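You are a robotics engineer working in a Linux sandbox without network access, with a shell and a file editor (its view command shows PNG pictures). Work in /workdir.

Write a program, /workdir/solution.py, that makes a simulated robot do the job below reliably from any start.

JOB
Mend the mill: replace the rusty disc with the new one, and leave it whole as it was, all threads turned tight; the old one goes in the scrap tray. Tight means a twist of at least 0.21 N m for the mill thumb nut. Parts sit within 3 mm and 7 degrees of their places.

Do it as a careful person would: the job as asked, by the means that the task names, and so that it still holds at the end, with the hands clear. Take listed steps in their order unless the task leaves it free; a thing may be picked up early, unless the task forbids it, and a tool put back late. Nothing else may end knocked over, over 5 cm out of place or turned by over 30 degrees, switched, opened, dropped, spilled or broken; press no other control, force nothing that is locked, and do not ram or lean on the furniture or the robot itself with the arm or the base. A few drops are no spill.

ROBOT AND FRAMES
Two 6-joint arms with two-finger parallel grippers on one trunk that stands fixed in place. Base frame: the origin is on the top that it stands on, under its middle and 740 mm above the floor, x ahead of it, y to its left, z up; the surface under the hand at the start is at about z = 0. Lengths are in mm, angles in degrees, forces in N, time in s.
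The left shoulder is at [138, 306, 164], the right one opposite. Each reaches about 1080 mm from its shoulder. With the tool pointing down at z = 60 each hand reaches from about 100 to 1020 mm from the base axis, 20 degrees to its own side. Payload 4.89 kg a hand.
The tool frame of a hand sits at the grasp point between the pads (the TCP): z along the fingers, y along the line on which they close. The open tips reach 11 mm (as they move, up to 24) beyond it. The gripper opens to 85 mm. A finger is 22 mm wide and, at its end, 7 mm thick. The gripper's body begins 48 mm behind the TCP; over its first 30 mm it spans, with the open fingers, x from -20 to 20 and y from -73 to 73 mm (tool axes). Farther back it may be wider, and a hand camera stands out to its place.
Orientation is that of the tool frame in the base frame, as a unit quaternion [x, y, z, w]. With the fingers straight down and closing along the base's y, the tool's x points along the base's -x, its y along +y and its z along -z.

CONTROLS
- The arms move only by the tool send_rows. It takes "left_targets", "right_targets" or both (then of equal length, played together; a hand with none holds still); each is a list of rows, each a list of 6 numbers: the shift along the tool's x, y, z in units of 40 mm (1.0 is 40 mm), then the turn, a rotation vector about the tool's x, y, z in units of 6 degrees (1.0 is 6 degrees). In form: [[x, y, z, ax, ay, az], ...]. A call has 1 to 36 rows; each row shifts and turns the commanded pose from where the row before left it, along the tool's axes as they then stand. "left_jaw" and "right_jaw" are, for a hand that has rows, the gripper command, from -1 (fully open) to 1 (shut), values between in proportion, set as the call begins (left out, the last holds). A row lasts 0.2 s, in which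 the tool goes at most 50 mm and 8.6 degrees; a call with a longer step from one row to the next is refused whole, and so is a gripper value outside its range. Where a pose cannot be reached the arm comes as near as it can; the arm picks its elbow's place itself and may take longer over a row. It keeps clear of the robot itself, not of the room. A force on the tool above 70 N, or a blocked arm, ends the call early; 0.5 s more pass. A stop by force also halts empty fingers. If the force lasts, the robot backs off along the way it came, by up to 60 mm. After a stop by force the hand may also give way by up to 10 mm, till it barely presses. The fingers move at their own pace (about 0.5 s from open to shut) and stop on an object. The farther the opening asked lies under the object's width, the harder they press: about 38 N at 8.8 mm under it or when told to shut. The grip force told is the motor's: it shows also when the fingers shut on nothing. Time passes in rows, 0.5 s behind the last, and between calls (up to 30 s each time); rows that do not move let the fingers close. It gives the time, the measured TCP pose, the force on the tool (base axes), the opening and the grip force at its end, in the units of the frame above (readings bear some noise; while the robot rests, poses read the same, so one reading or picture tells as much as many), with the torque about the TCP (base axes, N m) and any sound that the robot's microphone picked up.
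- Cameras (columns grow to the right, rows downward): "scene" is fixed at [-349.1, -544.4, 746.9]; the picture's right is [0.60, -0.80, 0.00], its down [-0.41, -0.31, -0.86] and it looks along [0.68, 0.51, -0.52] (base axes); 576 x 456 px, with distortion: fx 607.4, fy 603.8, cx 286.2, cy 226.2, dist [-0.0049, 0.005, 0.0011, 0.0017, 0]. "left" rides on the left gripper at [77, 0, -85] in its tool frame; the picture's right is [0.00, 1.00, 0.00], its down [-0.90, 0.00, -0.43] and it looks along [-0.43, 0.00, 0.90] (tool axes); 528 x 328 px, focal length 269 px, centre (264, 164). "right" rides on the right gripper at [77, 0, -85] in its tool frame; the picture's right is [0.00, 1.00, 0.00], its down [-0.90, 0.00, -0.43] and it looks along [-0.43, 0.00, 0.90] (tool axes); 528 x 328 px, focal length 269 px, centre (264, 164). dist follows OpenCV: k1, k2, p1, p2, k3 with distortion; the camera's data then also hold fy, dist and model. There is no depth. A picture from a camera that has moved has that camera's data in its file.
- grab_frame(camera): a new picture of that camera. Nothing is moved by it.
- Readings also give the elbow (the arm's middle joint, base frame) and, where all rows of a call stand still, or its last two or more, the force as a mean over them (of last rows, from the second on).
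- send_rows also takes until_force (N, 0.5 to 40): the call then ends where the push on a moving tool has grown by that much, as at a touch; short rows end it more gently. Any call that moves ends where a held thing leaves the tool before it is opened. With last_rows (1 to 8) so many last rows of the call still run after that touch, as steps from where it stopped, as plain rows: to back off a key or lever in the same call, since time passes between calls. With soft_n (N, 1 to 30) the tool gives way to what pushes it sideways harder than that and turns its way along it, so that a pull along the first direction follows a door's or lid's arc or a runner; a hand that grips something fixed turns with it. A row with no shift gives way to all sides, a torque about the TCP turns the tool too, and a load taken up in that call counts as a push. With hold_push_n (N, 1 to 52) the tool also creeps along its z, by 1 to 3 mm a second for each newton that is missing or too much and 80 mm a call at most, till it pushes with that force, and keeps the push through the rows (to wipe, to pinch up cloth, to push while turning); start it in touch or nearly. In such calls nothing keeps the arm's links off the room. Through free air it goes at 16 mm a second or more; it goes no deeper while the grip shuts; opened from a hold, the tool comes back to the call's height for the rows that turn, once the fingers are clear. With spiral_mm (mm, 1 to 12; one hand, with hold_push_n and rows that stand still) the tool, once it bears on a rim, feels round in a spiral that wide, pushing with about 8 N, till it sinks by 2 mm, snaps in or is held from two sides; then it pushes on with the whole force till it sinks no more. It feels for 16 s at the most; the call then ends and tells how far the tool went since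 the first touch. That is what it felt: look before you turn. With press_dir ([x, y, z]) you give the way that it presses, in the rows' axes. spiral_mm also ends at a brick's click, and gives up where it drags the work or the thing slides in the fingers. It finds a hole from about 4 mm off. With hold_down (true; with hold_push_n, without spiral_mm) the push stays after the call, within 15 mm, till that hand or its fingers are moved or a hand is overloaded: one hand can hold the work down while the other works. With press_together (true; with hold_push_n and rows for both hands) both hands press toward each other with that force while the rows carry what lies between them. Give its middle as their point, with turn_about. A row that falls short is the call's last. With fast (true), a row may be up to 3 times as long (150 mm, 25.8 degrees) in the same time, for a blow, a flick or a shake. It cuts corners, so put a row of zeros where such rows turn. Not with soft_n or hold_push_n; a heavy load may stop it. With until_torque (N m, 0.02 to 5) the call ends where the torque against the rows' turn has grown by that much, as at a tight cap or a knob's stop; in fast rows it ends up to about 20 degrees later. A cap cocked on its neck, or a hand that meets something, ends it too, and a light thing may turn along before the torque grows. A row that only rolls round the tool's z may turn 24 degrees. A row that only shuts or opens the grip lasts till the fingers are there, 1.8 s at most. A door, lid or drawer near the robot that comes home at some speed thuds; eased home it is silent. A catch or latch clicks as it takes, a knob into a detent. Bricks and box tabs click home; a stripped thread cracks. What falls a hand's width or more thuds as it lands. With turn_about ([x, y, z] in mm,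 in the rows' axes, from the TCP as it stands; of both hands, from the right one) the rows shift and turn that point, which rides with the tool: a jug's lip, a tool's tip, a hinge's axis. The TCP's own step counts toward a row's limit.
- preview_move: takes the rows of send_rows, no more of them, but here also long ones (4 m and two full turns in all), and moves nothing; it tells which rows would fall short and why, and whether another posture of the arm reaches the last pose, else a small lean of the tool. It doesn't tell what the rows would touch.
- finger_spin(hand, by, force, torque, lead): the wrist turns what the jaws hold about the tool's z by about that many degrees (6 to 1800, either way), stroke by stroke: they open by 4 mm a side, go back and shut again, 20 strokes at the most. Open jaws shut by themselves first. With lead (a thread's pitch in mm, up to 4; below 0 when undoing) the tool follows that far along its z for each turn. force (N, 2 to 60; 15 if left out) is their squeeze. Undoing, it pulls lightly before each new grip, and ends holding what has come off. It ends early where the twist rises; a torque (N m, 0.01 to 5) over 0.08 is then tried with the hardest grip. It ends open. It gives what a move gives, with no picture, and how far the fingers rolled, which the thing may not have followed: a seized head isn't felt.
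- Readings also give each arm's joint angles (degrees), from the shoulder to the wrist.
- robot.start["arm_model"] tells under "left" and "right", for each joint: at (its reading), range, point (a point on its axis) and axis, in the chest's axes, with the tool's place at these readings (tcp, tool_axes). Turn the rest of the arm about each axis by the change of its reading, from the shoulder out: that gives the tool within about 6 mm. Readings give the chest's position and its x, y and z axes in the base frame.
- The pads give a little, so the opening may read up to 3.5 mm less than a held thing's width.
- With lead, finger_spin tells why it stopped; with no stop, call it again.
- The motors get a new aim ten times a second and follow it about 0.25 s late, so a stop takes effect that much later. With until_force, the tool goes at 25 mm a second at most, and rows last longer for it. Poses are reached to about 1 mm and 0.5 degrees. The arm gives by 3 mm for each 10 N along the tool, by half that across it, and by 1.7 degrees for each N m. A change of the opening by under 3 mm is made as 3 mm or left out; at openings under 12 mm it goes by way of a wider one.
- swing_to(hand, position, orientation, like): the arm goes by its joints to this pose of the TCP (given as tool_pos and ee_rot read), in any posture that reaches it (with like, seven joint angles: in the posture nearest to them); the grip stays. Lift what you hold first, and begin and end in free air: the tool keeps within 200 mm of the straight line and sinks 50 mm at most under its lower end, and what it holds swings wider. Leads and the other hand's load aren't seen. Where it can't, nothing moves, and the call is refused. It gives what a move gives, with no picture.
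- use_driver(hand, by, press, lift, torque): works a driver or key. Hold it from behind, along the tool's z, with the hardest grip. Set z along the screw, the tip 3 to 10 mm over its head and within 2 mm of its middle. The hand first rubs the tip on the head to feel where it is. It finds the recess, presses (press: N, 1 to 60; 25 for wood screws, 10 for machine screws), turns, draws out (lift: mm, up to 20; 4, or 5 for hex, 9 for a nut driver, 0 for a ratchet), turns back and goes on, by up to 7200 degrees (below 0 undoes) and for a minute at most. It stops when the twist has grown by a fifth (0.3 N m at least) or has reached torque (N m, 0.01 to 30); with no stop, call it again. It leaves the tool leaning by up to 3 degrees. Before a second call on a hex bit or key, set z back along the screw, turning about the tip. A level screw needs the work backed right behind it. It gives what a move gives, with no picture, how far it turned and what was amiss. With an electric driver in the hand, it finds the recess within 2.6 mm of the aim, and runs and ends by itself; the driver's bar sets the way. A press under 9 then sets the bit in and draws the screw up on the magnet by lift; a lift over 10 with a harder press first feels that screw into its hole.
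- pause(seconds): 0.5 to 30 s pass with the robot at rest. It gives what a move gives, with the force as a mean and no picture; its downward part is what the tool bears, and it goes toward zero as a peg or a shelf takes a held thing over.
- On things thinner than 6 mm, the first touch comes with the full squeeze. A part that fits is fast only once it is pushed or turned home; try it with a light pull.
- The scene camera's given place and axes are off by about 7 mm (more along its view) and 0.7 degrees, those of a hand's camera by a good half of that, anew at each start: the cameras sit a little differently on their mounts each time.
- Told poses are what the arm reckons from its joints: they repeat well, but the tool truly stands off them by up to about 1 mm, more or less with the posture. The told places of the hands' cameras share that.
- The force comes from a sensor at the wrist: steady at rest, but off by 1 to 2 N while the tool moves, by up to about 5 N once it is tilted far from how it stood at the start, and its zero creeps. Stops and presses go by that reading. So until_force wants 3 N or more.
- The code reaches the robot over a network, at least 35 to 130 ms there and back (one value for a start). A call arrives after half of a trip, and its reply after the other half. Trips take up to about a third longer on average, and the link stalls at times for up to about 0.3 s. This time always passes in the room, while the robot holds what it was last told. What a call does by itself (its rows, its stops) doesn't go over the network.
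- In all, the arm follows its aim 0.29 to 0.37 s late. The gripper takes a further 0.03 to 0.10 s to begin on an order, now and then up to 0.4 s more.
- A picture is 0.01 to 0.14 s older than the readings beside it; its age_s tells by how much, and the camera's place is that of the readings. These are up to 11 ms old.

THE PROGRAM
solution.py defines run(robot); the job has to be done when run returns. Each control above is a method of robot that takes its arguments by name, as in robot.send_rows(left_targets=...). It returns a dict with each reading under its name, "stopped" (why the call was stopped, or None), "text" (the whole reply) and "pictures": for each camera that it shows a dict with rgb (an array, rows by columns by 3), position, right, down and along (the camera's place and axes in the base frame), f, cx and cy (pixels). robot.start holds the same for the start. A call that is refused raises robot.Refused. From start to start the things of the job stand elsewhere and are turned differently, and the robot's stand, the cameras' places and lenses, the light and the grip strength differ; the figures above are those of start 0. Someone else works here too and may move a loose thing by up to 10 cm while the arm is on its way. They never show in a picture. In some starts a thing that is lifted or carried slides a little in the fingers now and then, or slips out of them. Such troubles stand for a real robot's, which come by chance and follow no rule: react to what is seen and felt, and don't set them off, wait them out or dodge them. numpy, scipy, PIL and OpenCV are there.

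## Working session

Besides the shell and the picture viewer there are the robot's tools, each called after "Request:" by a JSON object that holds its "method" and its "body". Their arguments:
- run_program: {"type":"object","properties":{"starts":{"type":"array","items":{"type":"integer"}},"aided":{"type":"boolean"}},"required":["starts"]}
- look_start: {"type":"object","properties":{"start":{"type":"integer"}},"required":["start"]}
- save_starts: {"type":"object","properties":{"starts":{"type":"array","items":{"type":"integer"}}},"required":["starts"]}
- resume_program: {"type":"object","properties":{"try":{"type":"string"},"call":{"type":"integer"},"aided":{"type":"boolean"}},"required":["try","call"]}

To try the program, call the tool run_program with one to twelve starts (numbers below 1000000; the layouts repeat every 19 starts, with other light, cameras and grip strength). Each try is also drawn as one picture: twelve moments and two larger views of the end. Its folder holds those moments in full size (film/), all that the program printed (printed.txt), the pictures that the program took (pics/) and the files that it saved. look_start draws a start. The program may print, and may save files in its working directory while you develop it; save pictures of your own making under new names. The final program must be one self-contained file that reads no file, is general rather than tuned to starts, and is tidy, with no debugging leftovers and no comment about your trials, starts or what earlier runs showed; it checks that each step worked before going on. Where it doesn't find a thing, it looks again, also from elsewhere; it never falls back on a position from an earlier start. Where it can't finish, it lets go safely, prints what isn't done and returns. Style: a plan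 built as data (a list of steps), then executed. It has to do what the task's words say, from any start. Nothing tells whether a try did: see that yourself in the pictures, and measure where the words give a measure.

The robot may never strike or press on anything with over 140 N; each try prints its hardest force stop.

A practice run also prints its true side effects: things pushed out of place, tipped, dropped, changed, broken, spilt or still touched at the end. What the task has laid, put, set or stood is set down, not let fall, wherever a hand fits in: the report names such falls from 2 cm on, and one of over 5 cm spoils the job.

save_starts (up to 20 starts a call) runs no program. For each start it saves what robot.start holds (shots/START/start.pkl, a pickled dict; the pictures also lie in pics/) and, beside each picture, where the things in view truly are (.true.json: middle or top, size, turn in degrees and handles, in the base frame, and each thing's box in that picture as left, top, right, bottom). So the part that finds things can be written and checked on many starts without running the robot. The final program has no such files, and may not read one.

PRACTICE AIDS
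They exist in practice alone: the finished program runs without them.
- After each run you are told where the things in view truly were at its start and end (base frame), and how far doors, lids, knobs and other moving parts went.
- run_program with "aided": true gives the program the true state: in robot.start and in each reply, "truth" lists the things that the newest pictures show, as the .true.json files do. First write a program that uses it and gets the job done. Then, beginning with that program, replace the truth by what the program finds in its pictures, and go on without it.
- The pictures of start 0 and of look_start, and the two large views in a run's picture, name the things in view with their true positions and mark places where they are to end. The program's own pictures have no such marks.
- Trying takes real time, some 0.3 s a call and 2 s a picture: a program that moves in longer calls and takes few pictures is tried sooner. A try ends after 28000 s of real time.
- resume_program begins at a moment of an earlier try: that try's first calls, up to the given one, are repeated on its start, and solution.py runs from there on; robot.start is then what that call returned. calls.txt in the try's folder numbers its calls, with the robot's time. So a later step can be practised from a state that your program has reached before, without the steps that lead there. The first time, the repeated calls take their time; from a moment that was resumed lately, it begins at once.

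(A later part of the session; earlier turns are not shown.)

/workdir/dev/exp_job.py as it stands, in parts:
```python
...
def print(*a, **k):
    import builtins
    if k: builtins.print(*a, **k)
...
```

Request:
{"method": "run_program", "body": {"starts": [224,225,226,227,228,229,230,231,232,233,234,235]}}

```text
start 224: the program ran to its end; ended at 718 s after 444 calls; force stops 0; side effects: none; picture: runs/052_start224/film.png
truly, at the start (base frame, mm): new disc middle [230.0, -221.0, 8.0], turned -101.0 degrees; feed auger middle [220.0, -60.0, 115.0], turned -90.0 degrees; corn hopper middle [220.0, -60.0, 89.0], turned -90.0 degrees; mill crank middle [220.0, -100.0, 170.0], turned -90.0 degrees; mill thumb nut middle [220.0, -60.0, 171.0], turned -90.0 degrees; corn mill leaflet middle [407.0, -336.0, 133.0], turned -88.0 degrees
truly, at the end (base frame, mm): new disc middle [220.0, -59.0, 54.0], turned -89.0 degrees; mill runner middle [220.0, -60.0, 74.0], turned -90.0 degrees; feed auger middle [220.0, -60.0, 115.0], turned -92.0 degrees; corn hopper middle [219.0, -60.0, 89.0], turned -90.0 degrees; mill crank middle [220.0, -99.0, 170.0], turned -90.0 degrees; mill thumb nut middle [220.0, -60.0, 171.0], turned 153.0 degrees; rusty disc middle [280.0, 240.0, 12.0], turned 176.0 degrees; scrap top [280.0, 240.0, 4.0], turned -90.0 degrees; scrap tray middle [280.0, 240.0, 13.0], turned -90.0 degrees
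The mill is mended.

start 225: the program ran to its end; ended at 676 s after 413 calls; force stops 0; side effects: none; picture: runs/052_start225/film.png
truly, at the start (base frame, mm): new disc middle [222.0, -44.0, 8.0], turned -95.0 degrees; feed auger middle [320.0, 140.0, 115.0], turned -90.0 degrees; corn hopper middle [320.0, 140.0, 89.0], turned -90.0 degrees; mill crank middle [320.0, 100.0, 170.0], turned -90.0 degrees; mill thumb nut middle [320.0, 140.0, 171.0], turned -90.0 degrees; corn mill leaflet middle [548.0, -142.0, 133.0], turned -74.0 degrees; scrap tray middle [380.0, 440.0, 13.0], turned -90.0 degrees
truly, at the end (base frame, mm): new disc middle [320.0, 141.0, 54.0], turned 89.0 degrees; mill runner middle [320.0, 140.0, 74.0], turned -90.0 degrees; feed auger middle [320.0, 140.0, 115.0], turned -91.0 degrees; corn hopper middle [320.0, 139.0, 89.0], turned -91.0 degrees; mill crank middle [319.0, 101.0, 170.0], turned -91.0 degrees; mill thumb nut middle [320.0, 140.0, 171.0], turned 162.0 degrees; rusty disc middle [379.0, 441.0, 12.0], turned -90.0 degrees; scrap top [380.0, 440.0, 4.0], turned -90.0 degrees
The mill is mended.

start 226: the program ran to its end; ended at 702 s after 440 calls; force stops 0; side effects: none; picture: runs/052_start226/film.png
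truly, at the start (base frame, mm): new disc middle [337.0, -46.0, 8.0], turned 37.0 degrees; mill runner middle [420.0, 90.0, 74.0], turned -90.0 degrees; feed auger middle [420.0, 90.0, 115.0], turned -90.0 degrees; corn hopper middle [420.0, 90.0, 89.0], turned -90.0 degrees; mill crank middle [420.0, 50.0, 170.0], turned -90.0 degrees; mill thumb nut middle [420.0, 90.0, 171.0], turned -90.0 degrees; scrap top [480.0, 390.0, 4.0], turned -90.0 degrees; corn mill leaflet middle [717.0, -231.0, 133.0], turned -93.0 degrees; scrap tray middle [480.0, 390.0, 13.0], turned -90.0 degrees
truly, at the end (base frame, mm): new disc middle [420.0, 90.0, 54.0], turned -90.0 degrees; mill runner middle [420.0, 90.0, 74.0], turned -90.0 degrees; feed auger middle [420.0, 90.0, 115.0], turned -92.0 degrees; corn hopper middle [420.0, 89.0, 89.0], turned -90.0 degrees; mill crank middle [420.0, 51.0, 170.0], turned -91.0 degrees; mill thumb nut middle [420.0, 90.0, 171.0], turned 159.0 degrees; rusty disc middle [479.0, 389.0, 12.0], turned -90.0 degrees; scrap top [480.0, 390.0, 4.0], turned -90.0 degrees
Could not put on the thumb nut: the fingers did not get the thumb nut.
The mill is mended.

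start 227: the program ran to its end; ended at 700 s after 427 calls; force stops 0; side effects: none; picture: runs/052_start227/film.png
truly, at the start (base frame, mm): new disc middle [338.0, -88.0, 8.0], turned -15.0 degrees; mill runner middle [420.0, 90.0, 74.0], turned -90.0 degrees; feed auger middle [420.0, 90.0, 115.0], turned -90.0 degrees; corn hopper middle [420.0, 90.0, 89.0], turned -90.0 degrees; mill crank middle [420.0, 50.0, 170.0], turned -90.0 degrees; mill thumb nut middle [420.0, 90.0, 171.0], turned -90.0 degrees; scrap top [480.0, 390.0, 4.0], turned -90.0 degrees; corn mill leaflet middle [641.0, -267.0, 133.0], turned -76.0 degrees; scrap tray middle [480.0, 390.0, 13.0], turned -90.0 degrees
truly, at the end (base frame, mm): new disc middle [420.0, 91.0, 54.0], turned -90.0 degrees; mill runner middle [420.0, 89.0, 74.0], turned -91.0 degrees; feed auger middle [420.0, 90.0, 115.0], turned -93.0 degrees; corn hopper middle [420.0, 90.0, 89.0], turned -91.0 degrees; mill crank middle [419.0, 51.0, 170.0], turned -92.0 degrees; mill thumb nut middle [420.0, 90.0, 171.0], turned 157.0 degrees; rusty disc middle [480.0, 391.0, 12.0], turned -90.0 degrees; scrap top [480.0, 390.0, 4.0], turned -90.0 degrees
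Could not put on the new disc: the fingers did not get the new disc.
The mill is mended.

start 228: the program ran to its end; ended at 660 s after 416 calls; force stops 0; side effects: none; picture: runs/052_start228/film.png
truly, at the start (base frame, mm): new disc middle [207.0, -25.0, 8.0], turned -167.0 degrees; feed auger middle [320.0, 90.0, 115.0], turned -90.0 degrees; corn hopper middle [320.0, 90.0, 89.0], turned -90.0 degrees; mill crank middle [320.0, 50.0, 170.0], turned -90.0 degrees; mill thumb nut middle [320.0, 90.0, 171.0], turned -90.0 degrees; scrap top [380.0, 390.0, 4.0], turned -90.0 degrees; corn mill leaflet middle [507.0, -264.0, 133.0], turned -102.0 degrees; scrap tray middle [380.0, 390.0, 13.0], turned -90.0 degrees
truly, at the end (base frame, mm): new disc middle [320.0, 89.0, 54.0], turned 90.0 degrees; mill runner middle [320.0, 90.0, 74.0], turned -89.0 degrees; feed auger middle [320.0, 90.0, 115.0], turned -93.0 degrees; corn hopper middle [321.0, 90.0, 89.0], turned -90.0 degrees; mill crank middle [319.0, 51.0, 170.0], turned -91.0 degrees; mill thumb nut middle [320.0, 90.0, 171.0], turned 161.0 degrees; rusty disc middle [381.0, 390.0, 12.0], turned -90.0 degrees; scrap top [380.0, 390.0, 4.0], turned -90.0 degrees; scrap tray middle [380.0, 390.0, 13.0], turned -90.0 degrees
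The mill is mended.

start 229: the program ran to its end; ended at 743 s after 457 calls; force stops 0; side effects: none; picture: runs/052_start229/film.png
truly, at the start (base frame, mm): new disc middle [244.0, -193.0, 8.0], turned -52.0 degrees; mill runner middle [270.0, 40.0, 74.0], turned -90.0 degrees; feed auger middle [270.0, 40.0, 115.0], turned -90.0 degrees; corn hopper middle [270.0, 40.0, 89.0], turned -90.0 degrees; mill crank middle [270.0, 0.0, 170.0], turned -90.0 degrees; mill thumb nut middle [270.0, 40.0, 171.0], turned -90.0 degrees; corn mill leaflet middle [551.0, -181.0, 133.0], turned -96.0 degrees; scrap tray middle [330.0, 340.0, 13.0], turned -90.0 degrees
truly, at the end (base frame, mm): new disc middle [270.0, 40.0, 54.0], turned -90.0 degrees; mill runner middle [270.0, 40.0, 74.0], turned -90.0 degrees; feed auger middle [270.0, 40.0, 115.0], turned -92.0 degrees; corn hopper middle [271.0, 40.0, 89.0], turned -89.0 degrees; mill crank middle [271.0, 1.0, 170.0], turned -90.0 degrees; mill thumb nut middle [270.0, 40.0, 171.0], turned 158.0 degrees; rusty disc middle [330.0, 341.0, 12.0], turned -90.0 degrees; scrap top [330.0, 340.0, 4.0], turned -90.0 degrees; scrap tray middle [330.0, 340.0, 13.0], turned -90.0 degrees
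Could not put on the thumb nut: the fingers did not get the thumb nut.
The mill is mended.

start 230: the program ran to its end; ended at 698 s after 430 calls; force stops 0; side effects: none; picture: runs/052_start230/film.png
truly, at the start (base frame, mm): new disc middle [271.0, -240.0, 8.0], turned -38.0 degrees; feed auger middle [270.0, -110.0, 115.0], turned -90.0 degrees; corn hopper middle [270.0, -110.0, 89.0], turned -90.0 degrees; mill crank middle [270.0, -150.0, 170.0], turned -90.0 degrees; mill thumb nut middle [270.0, -110.0, 171.0], turned -90.0 degrees; scrap top [330.0, 190.0, 4.0], turned -90.0 degrees; corn mill leaflet middle [483.0, -380.0, 133.0], turned -91.0 degrees; scrap tray middle [330.0, 190.0, 13.0], turned -90.0 degrees
truly, at the end (base frame, mm): new disc middle [270.0, -110.0, 54.0], turned -89.0 degrees; mill runner middle [271.0, -110.0, 74.0], turned -90.0 degrees; feed auger middle [270.0, -110.0, 115.0], turned -93.0 degrees; corn hopper middle [269.0, -110.0, 89.0], turned -90.0 degrees; mill crank middle [270.0, -149.0, 170.0], turned -90.0 degrees; mill thumb nut middle [270.0, -110.0, 171.0], turned 162.0 degrees; rusty disc middle [331.0, 192.0, 12.0], turned -90.0 degrees; scrap top [330.0, 190.0, 4.0], turned -90.0 degrees; scrap tray middle [330.0, 190.0, 13.0], turned -90.0 degrees
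The mill is mended.

start 231: the program ran to its end; ended at 697 s after 435 calls; force stops 0; side effects: none; picture: runs/052_start231/film.png
truly, at the start (base frame, mm): new disc middle [323.0, -214.0, 8.0], turned -131.0 degrees; mill runner middle [220.0, -60.0, 74.0], turned -90.0 degrees; feed auger middle [220.0, -60.0, 115.0], turned -90.0 degrees; corn hopper middle [220.0, -60.0, 89.0], turned -90.0 degrees; mill crank middle [220.0, -100.0, 170.0], turned -90.0 degrees; mill thumb nut middle [220.0, -60.0, 171.0], turned -90.0 degrees; scrap top [280.0, 240.0, 4.0], turned -90.0 degrees; corn mill leaflet middle [506.0, -370.0, 133.0], turned -85.0 degrees; scrap tray middle [280.0, 240.0, 13.0], turned -90.0 degrees
truly, at the end (base frame, mm): new disc middle [220.0, -61.0, 54.0], turned 91.0 degrees; mill runner middle [220.0, -60.0, 74.0], turned -89.0 degrees; feed auger middle [220.0, -60.0, 115.0], turned -92.0 degrees; corn hopper middle [221.0, -60.0, 89.0], turned -90.0 degrees; mill crank middle [219.0, -99.0, 170.0], turned -92.0 degrees; mill thumb nut middle [220.0, -60.0, 171.0], turned 157.0 degrees; rusty disc middle [280.0, 241.0, 12.0], turned 45.0 degrees; scrap top [280.0, 240.0, 4.0], turned -90.0 degrees; scrap tray middle [280.0, 240.0, 13.0], turned -90.0 degrees
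Could not take off the runner: the part slipped out of the fingers.
The mill is mended.

start 232: the program ran to its end; ended at 742 s after 445 calls; force stops 0; side effects: none; picture: runs/052_start232/film.png
truly, at the start (base frame, mm): new disc middle [182.0, -217.0, 8.0], turned 33.0 degrees; feed auger middle [220.0, -60.0, 115.0], turned -90.0 degrees; corn hopper middle [220.0, -60.0, 89.0], turned -90.0 degrees; mill crank middle [220.0, -100.0, 170.0], turned -90.0 degrees; mill thumb nut middle [220.0, -60.0, 171.0], turned -90.0 degrees; scrap top [280.0, 240.0, 4.0], turned -90.0 degrees; corn mill leaflet middle [452.0, -319.0, 133.0], turned -109.0 degrees
truly, at the end (base frame, mm): new disc middle [220.0, -60.0, 54.0], turned -89.0 degrees; mill runner middle [220.0, -60.0, 74.0], turned -89.0 degrees; feed auger middle [220.0, -60.0, 115.0], turned -89.0 degrees; corn hopper middle [221.0, -59.0, 89.0], turned -90.0 degrees; mill crank middle [221.0, -99.0, 170.0], turned -89.0 degrees; mill thumb nut middle [220.0, -60.0, 171.0], turned 162.0 degrees; rusty disc middle [281.0, 240.0, 12.0], turned -180.0 degrees; scrap top [280.0, 240.0, 4.0], turned -90.0 degrees; scrap tray middle [280.0, 240.0, 13.0], turned -90.0 degrees
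Could not take off the crank: the part slipped out of the fingers.
The mill is mended.

start 233: the program ran to its end; ended at 807 s after 499 calls; force stops 0; side effects: none; picture: runs/052_start233/film.png
truly, at the start (base frame, mm): new disc middle [365.0, -89.0, 8.0], turned -68.0 degrees; mill runner middle [370.0, 140.0, 74.0], turned -90.0 degrees; feed auger middle [370.0, 140.0, 115.0], turned -90.0 degrees; corn hopper middle [370.0, 140.0, 89.0], turned -90.0 degrees; mill crank middle [370.0, 100.0, 170.0], turned -90.0 degrees; mill thumb nut middle [370.0, 140.0, 171.0], turned -90.0 degrees; scrap top [430.0, 440.0, 4.0], turned -90.0 degrees; scrap tray middle [430.0, 440.0, 13.0], turned -90.0 degrees; corn mill leaflet middle [630.0, -87.0, 133.0], turned -77.0 degrees
truly, at the end (base frame, mm): new disc middle [370.0, 141.0, 54.0], turned -90.0 degrees; mill runner middle [370.0, 140.0, 74.0], turned -91.0 degrees; feed auger middle [370.0, 140.0, 115.0], turned -93.0 degrees; corn hopper middle [370.0, 141.0, 89.0], turned 90.0 degrees; mill crank middle [370.0, 101.0, 170.0], turned -90.0 degrees; mill thumb nut middle [370.0, 140.0, 171.0], turned 149.0 degrees; rusty disc middle [429.0, 440.0, 12.0], turned -90.0 degrees; scrap top [430.0, 440.0, 4.0], turned -90.0 degrees
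Could not put on the hopper: the part slipped out of the fingers.
Could not put on the crank: the part slipped out of the fingers.
The mill is mended.

start 234: the program ran to its end; ended at 671 s after 415 calls; force stops 0; side effects: none; picture: runs/052_start234/film.png
truly, at the start (base frame, mm): new disc middle [243.0, -198.0, 8.0], turned 133.0 degrees; mill runner middle [370.0, -110.0, 74.0], turned -90.0 degrees; feed auger middle [370.0, -110.0, 115.0], turned -90.0 degrees; corn hopper middle [370.0, -110.0, 89.0], turned -90.0 degrees; mill crank middle [370.0, -150.0, 170.0], turned -90.0 degrees; mill thumb nut middle [370.0, -110.0, 171.0], turned -90.0 degrees; scrap top [430.0, 190.0, 4.0], turned -90.0 degrees; scrap tray middle [430.0, 190.0, 13.0], turned -90.0 degrees; corn mill leaflet middle [656.0, -369.0, 133.0], turned -83.0 degrees
truly, at the end (base frame, mm): new disc middle [370.0, -110.0, 54.0], turned 90.0 degrees; mill runner middle [370.0, -110.0, 74.0], turned -90.0 degrees; feed auger middle [370.0, -110.0, 115.0], turned -92.0 degrees; corn hopper middle [370.0, -109.0, 89.0], turned -89.0 degrees; mill crank middle [370.0, -149.0, 170.0], turned -90.0 degrees; mill thumb nut middle [370.0, -110.0, 171.0], turned 162.0 degrees; rusty disc middle [431.0, 191.0, 12.0], turned -45.0 degrees; scrap top [430.0, 190.0, 4.0], turned -90.0 degrees; scrap tray middle [430.0, 190.0, 13.0], turned -90.0 degrees
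The mill is mended.

start 235: the program ran to its end; ended at 680 s after 444 calls; force stops 0; side effects: none; picture: runs/052_start235/film.png
truly, at the start (base frame, mm): new disc middle [261.0, -34.0, 8.0], turned -80.0 degrees; mill runner middle [420.0, 40.0, 74.0], turned -90.0 degrees; feed auger middle [420.0, 40.0, 115.0], turned -90.0 degrees; corn hopper middle [420.0, 40.0, 89.0], turned -90.0 degrees; mill crank middle [420.0, 0.0, 170.0], turned -90.0 degrees; mill thumb nut middle [420.0, 40.0, 171.0], turned -90.0 degrees; scrap top [480.0, 340.0, 4.0], turned -90.0 degrees; corn mill leaflet middle [680.0, -231.0, 133.0], turned -105.0 degrees; scrap tray middle [480.0, 340.0, 13.0], turned -90.0 degrees
truly, at the end (base frame, mm): new disc middle [420.0, 41.0, 54.0], turned -90.0 degrees; mill runner middle [420.0, 41.0, 74.0], turned -91.0 degrees; feed auger middle [420.0, 41.0, 115.0], turned -92.0 degrees; corn hopper middle [420.0, 40.0, 89.0], turned -90.0 degrees; mill crank middle [421.0, 1.0, 170.0], turned -90.0 degrees; mill thumb nut middle [420.0, 40.0, 171.0], turned 158.0 degrees; rusty disc middle [480.0, 339.0, 12.0], turned -90.0 degrees; scrap top [480.0, 340.0, 4.0], turned -90.0 degrees
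Could not put on the runner: the part slipped out of the fingers.
The mill is mended.
```

```bash
cd /workdir; python3 - <<'E'
import cv2,numpy as np,glob
rows=[]
for r in ('051_start216','052_start233'):
    fs=sorted(glob.glob('runs/%s/pics/*_left.png'%r)); print([f[-12:-9] for f in fs])
fl=sorted(glob.glob('runs/051_start216/film/*'))
a=[cv2.imread(f) for f in (fl[2],fl[-1])]; print(a[0].shape)
h,w=a[0].shape[:2]
top=np.hstack([cv2.resize(x[int(h*.47):int(h*.72),int(w*.38):int(w*.63)],(792,600),interpolation=cv2.INTER_CUBIC) for x in a])
def strip(r,sl):
    fs=sorted(glob.glob('runs/%s/pics/*_left.png'%r))[sl]
    ims=[]
    for f in fs:
        im=cv2.imread(f); cv2.putText(im,f[-12:-9],(5,20),0,.6,(0,255,255),2); ims.append(cv2.resize(im,(396,246),interpolation=cv2.INTER_AREA))
    return np.hstack(ims)
cv2.imwrite('v/a.png',np.vstack([top,strip('051_start216',slice(-12,-8)),strip('052_start233',slice(-14,-10))]))
E
```

```text
['000', '009', '013', '017', '021', '025', '029', '033', '037', '041', '156', '175', '189', '197', '214', '223', '241', '262', '266', '285', '289', '293', '297', '306', '318', '328', '332', '336', '344', '355', '366', '376', '380', '391', '403', '413', '418', '425', '432', '441', '508']
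['000', '010', '014', '017', '021', '025', '029', '033', '037', '041', '155', '174', '196', '217', '238', '243', '261', '265', '269', '273', '293', '302', '314', '325', '331', '339', '348', '360', '380', '384', '396', '405', '425', '434', '438', '443', '449', '456', '467', '474', '551']
(400, 640, 3)
```

View /workdir/v/a.png

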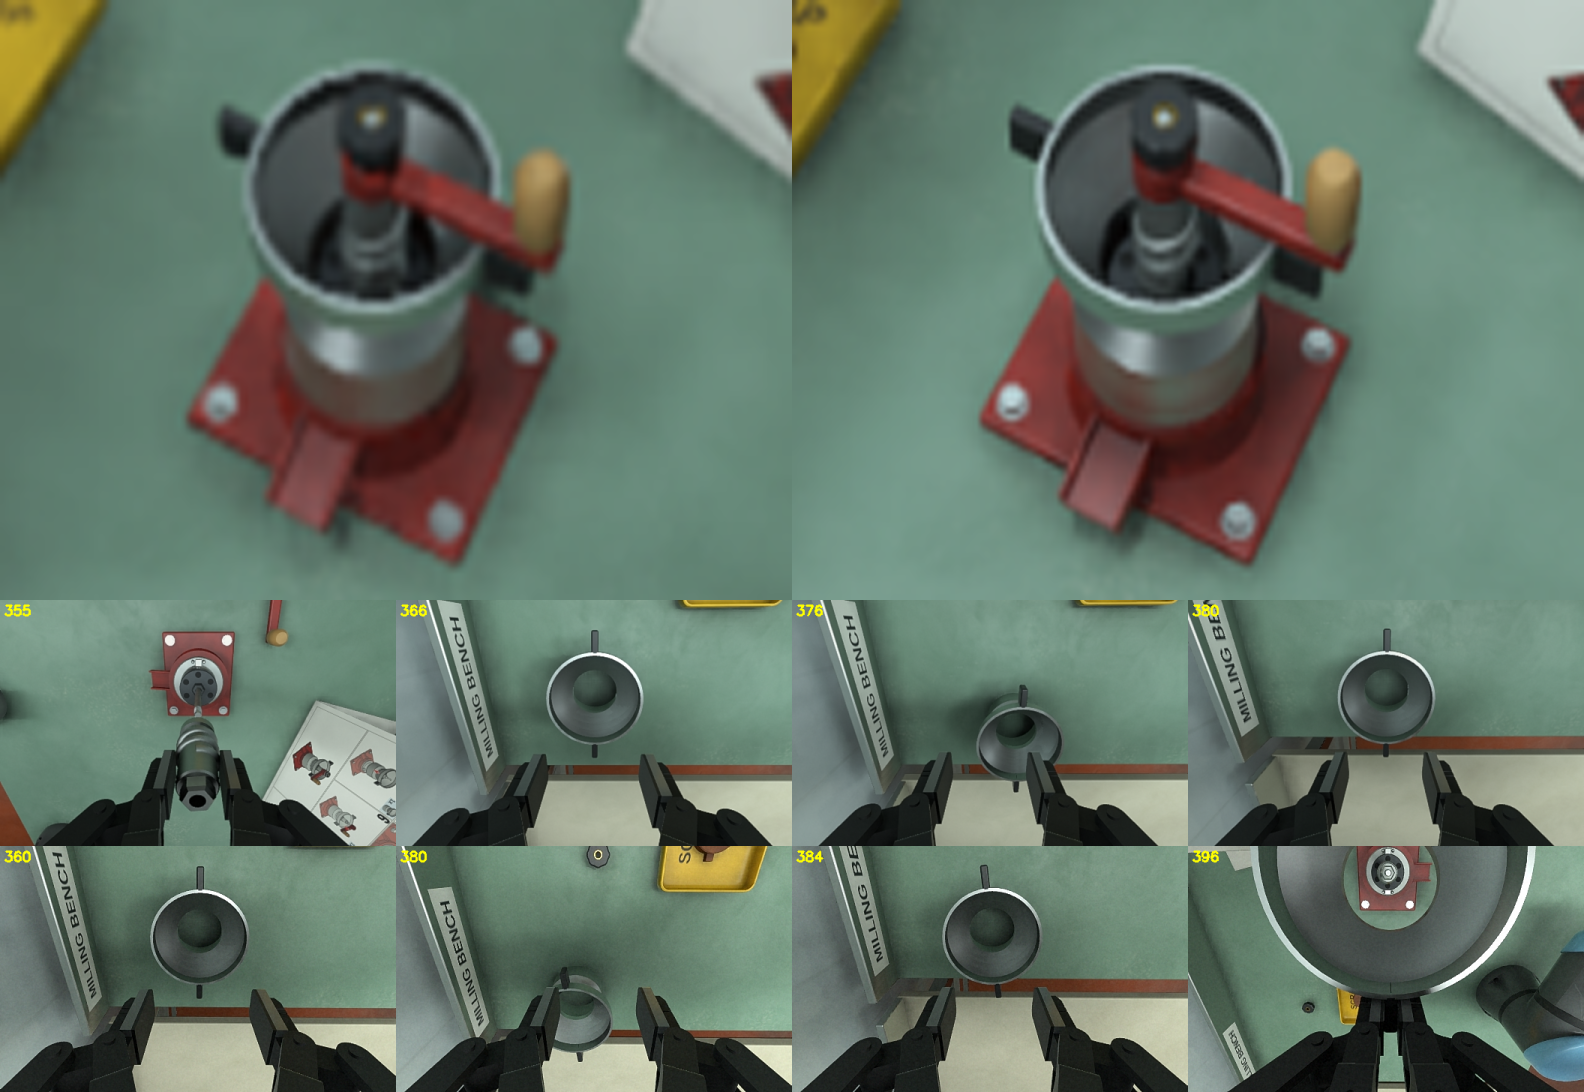

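```bash
cd /workdir; cmp solution.py runs/052_start235/solution.py && echo "identical to the tested file"; grep -n -i 'truth\|open(\|pickle\|imwrite\|debug\|trial\|TODO' solution.py; grep -n 'print(' solution.py; wc -l solution.py; cat runs/05[12]_*/printed.txt | sed 's/.*: //' | sed 's/ the [a-z ]*\.$//' | sort | uniq -c; grep -l slipped runs/05[12]_*/printed.txt | wc -l
```

```text
identical to the tested file
1376:            print(f"Could not {title}: {trouble}.")
1385:            print("Not done: " + "; ".join(title for title, *_ in PLAN[number:]) + ".")
1387:    print("The mill is mended.")
1387 solution.py
     24 The mill is mended.
      6 the fingers did not get
      1 the fingers met something on
     10 the part slipped out of
      3 the runner is not to be found within reach.
8
```

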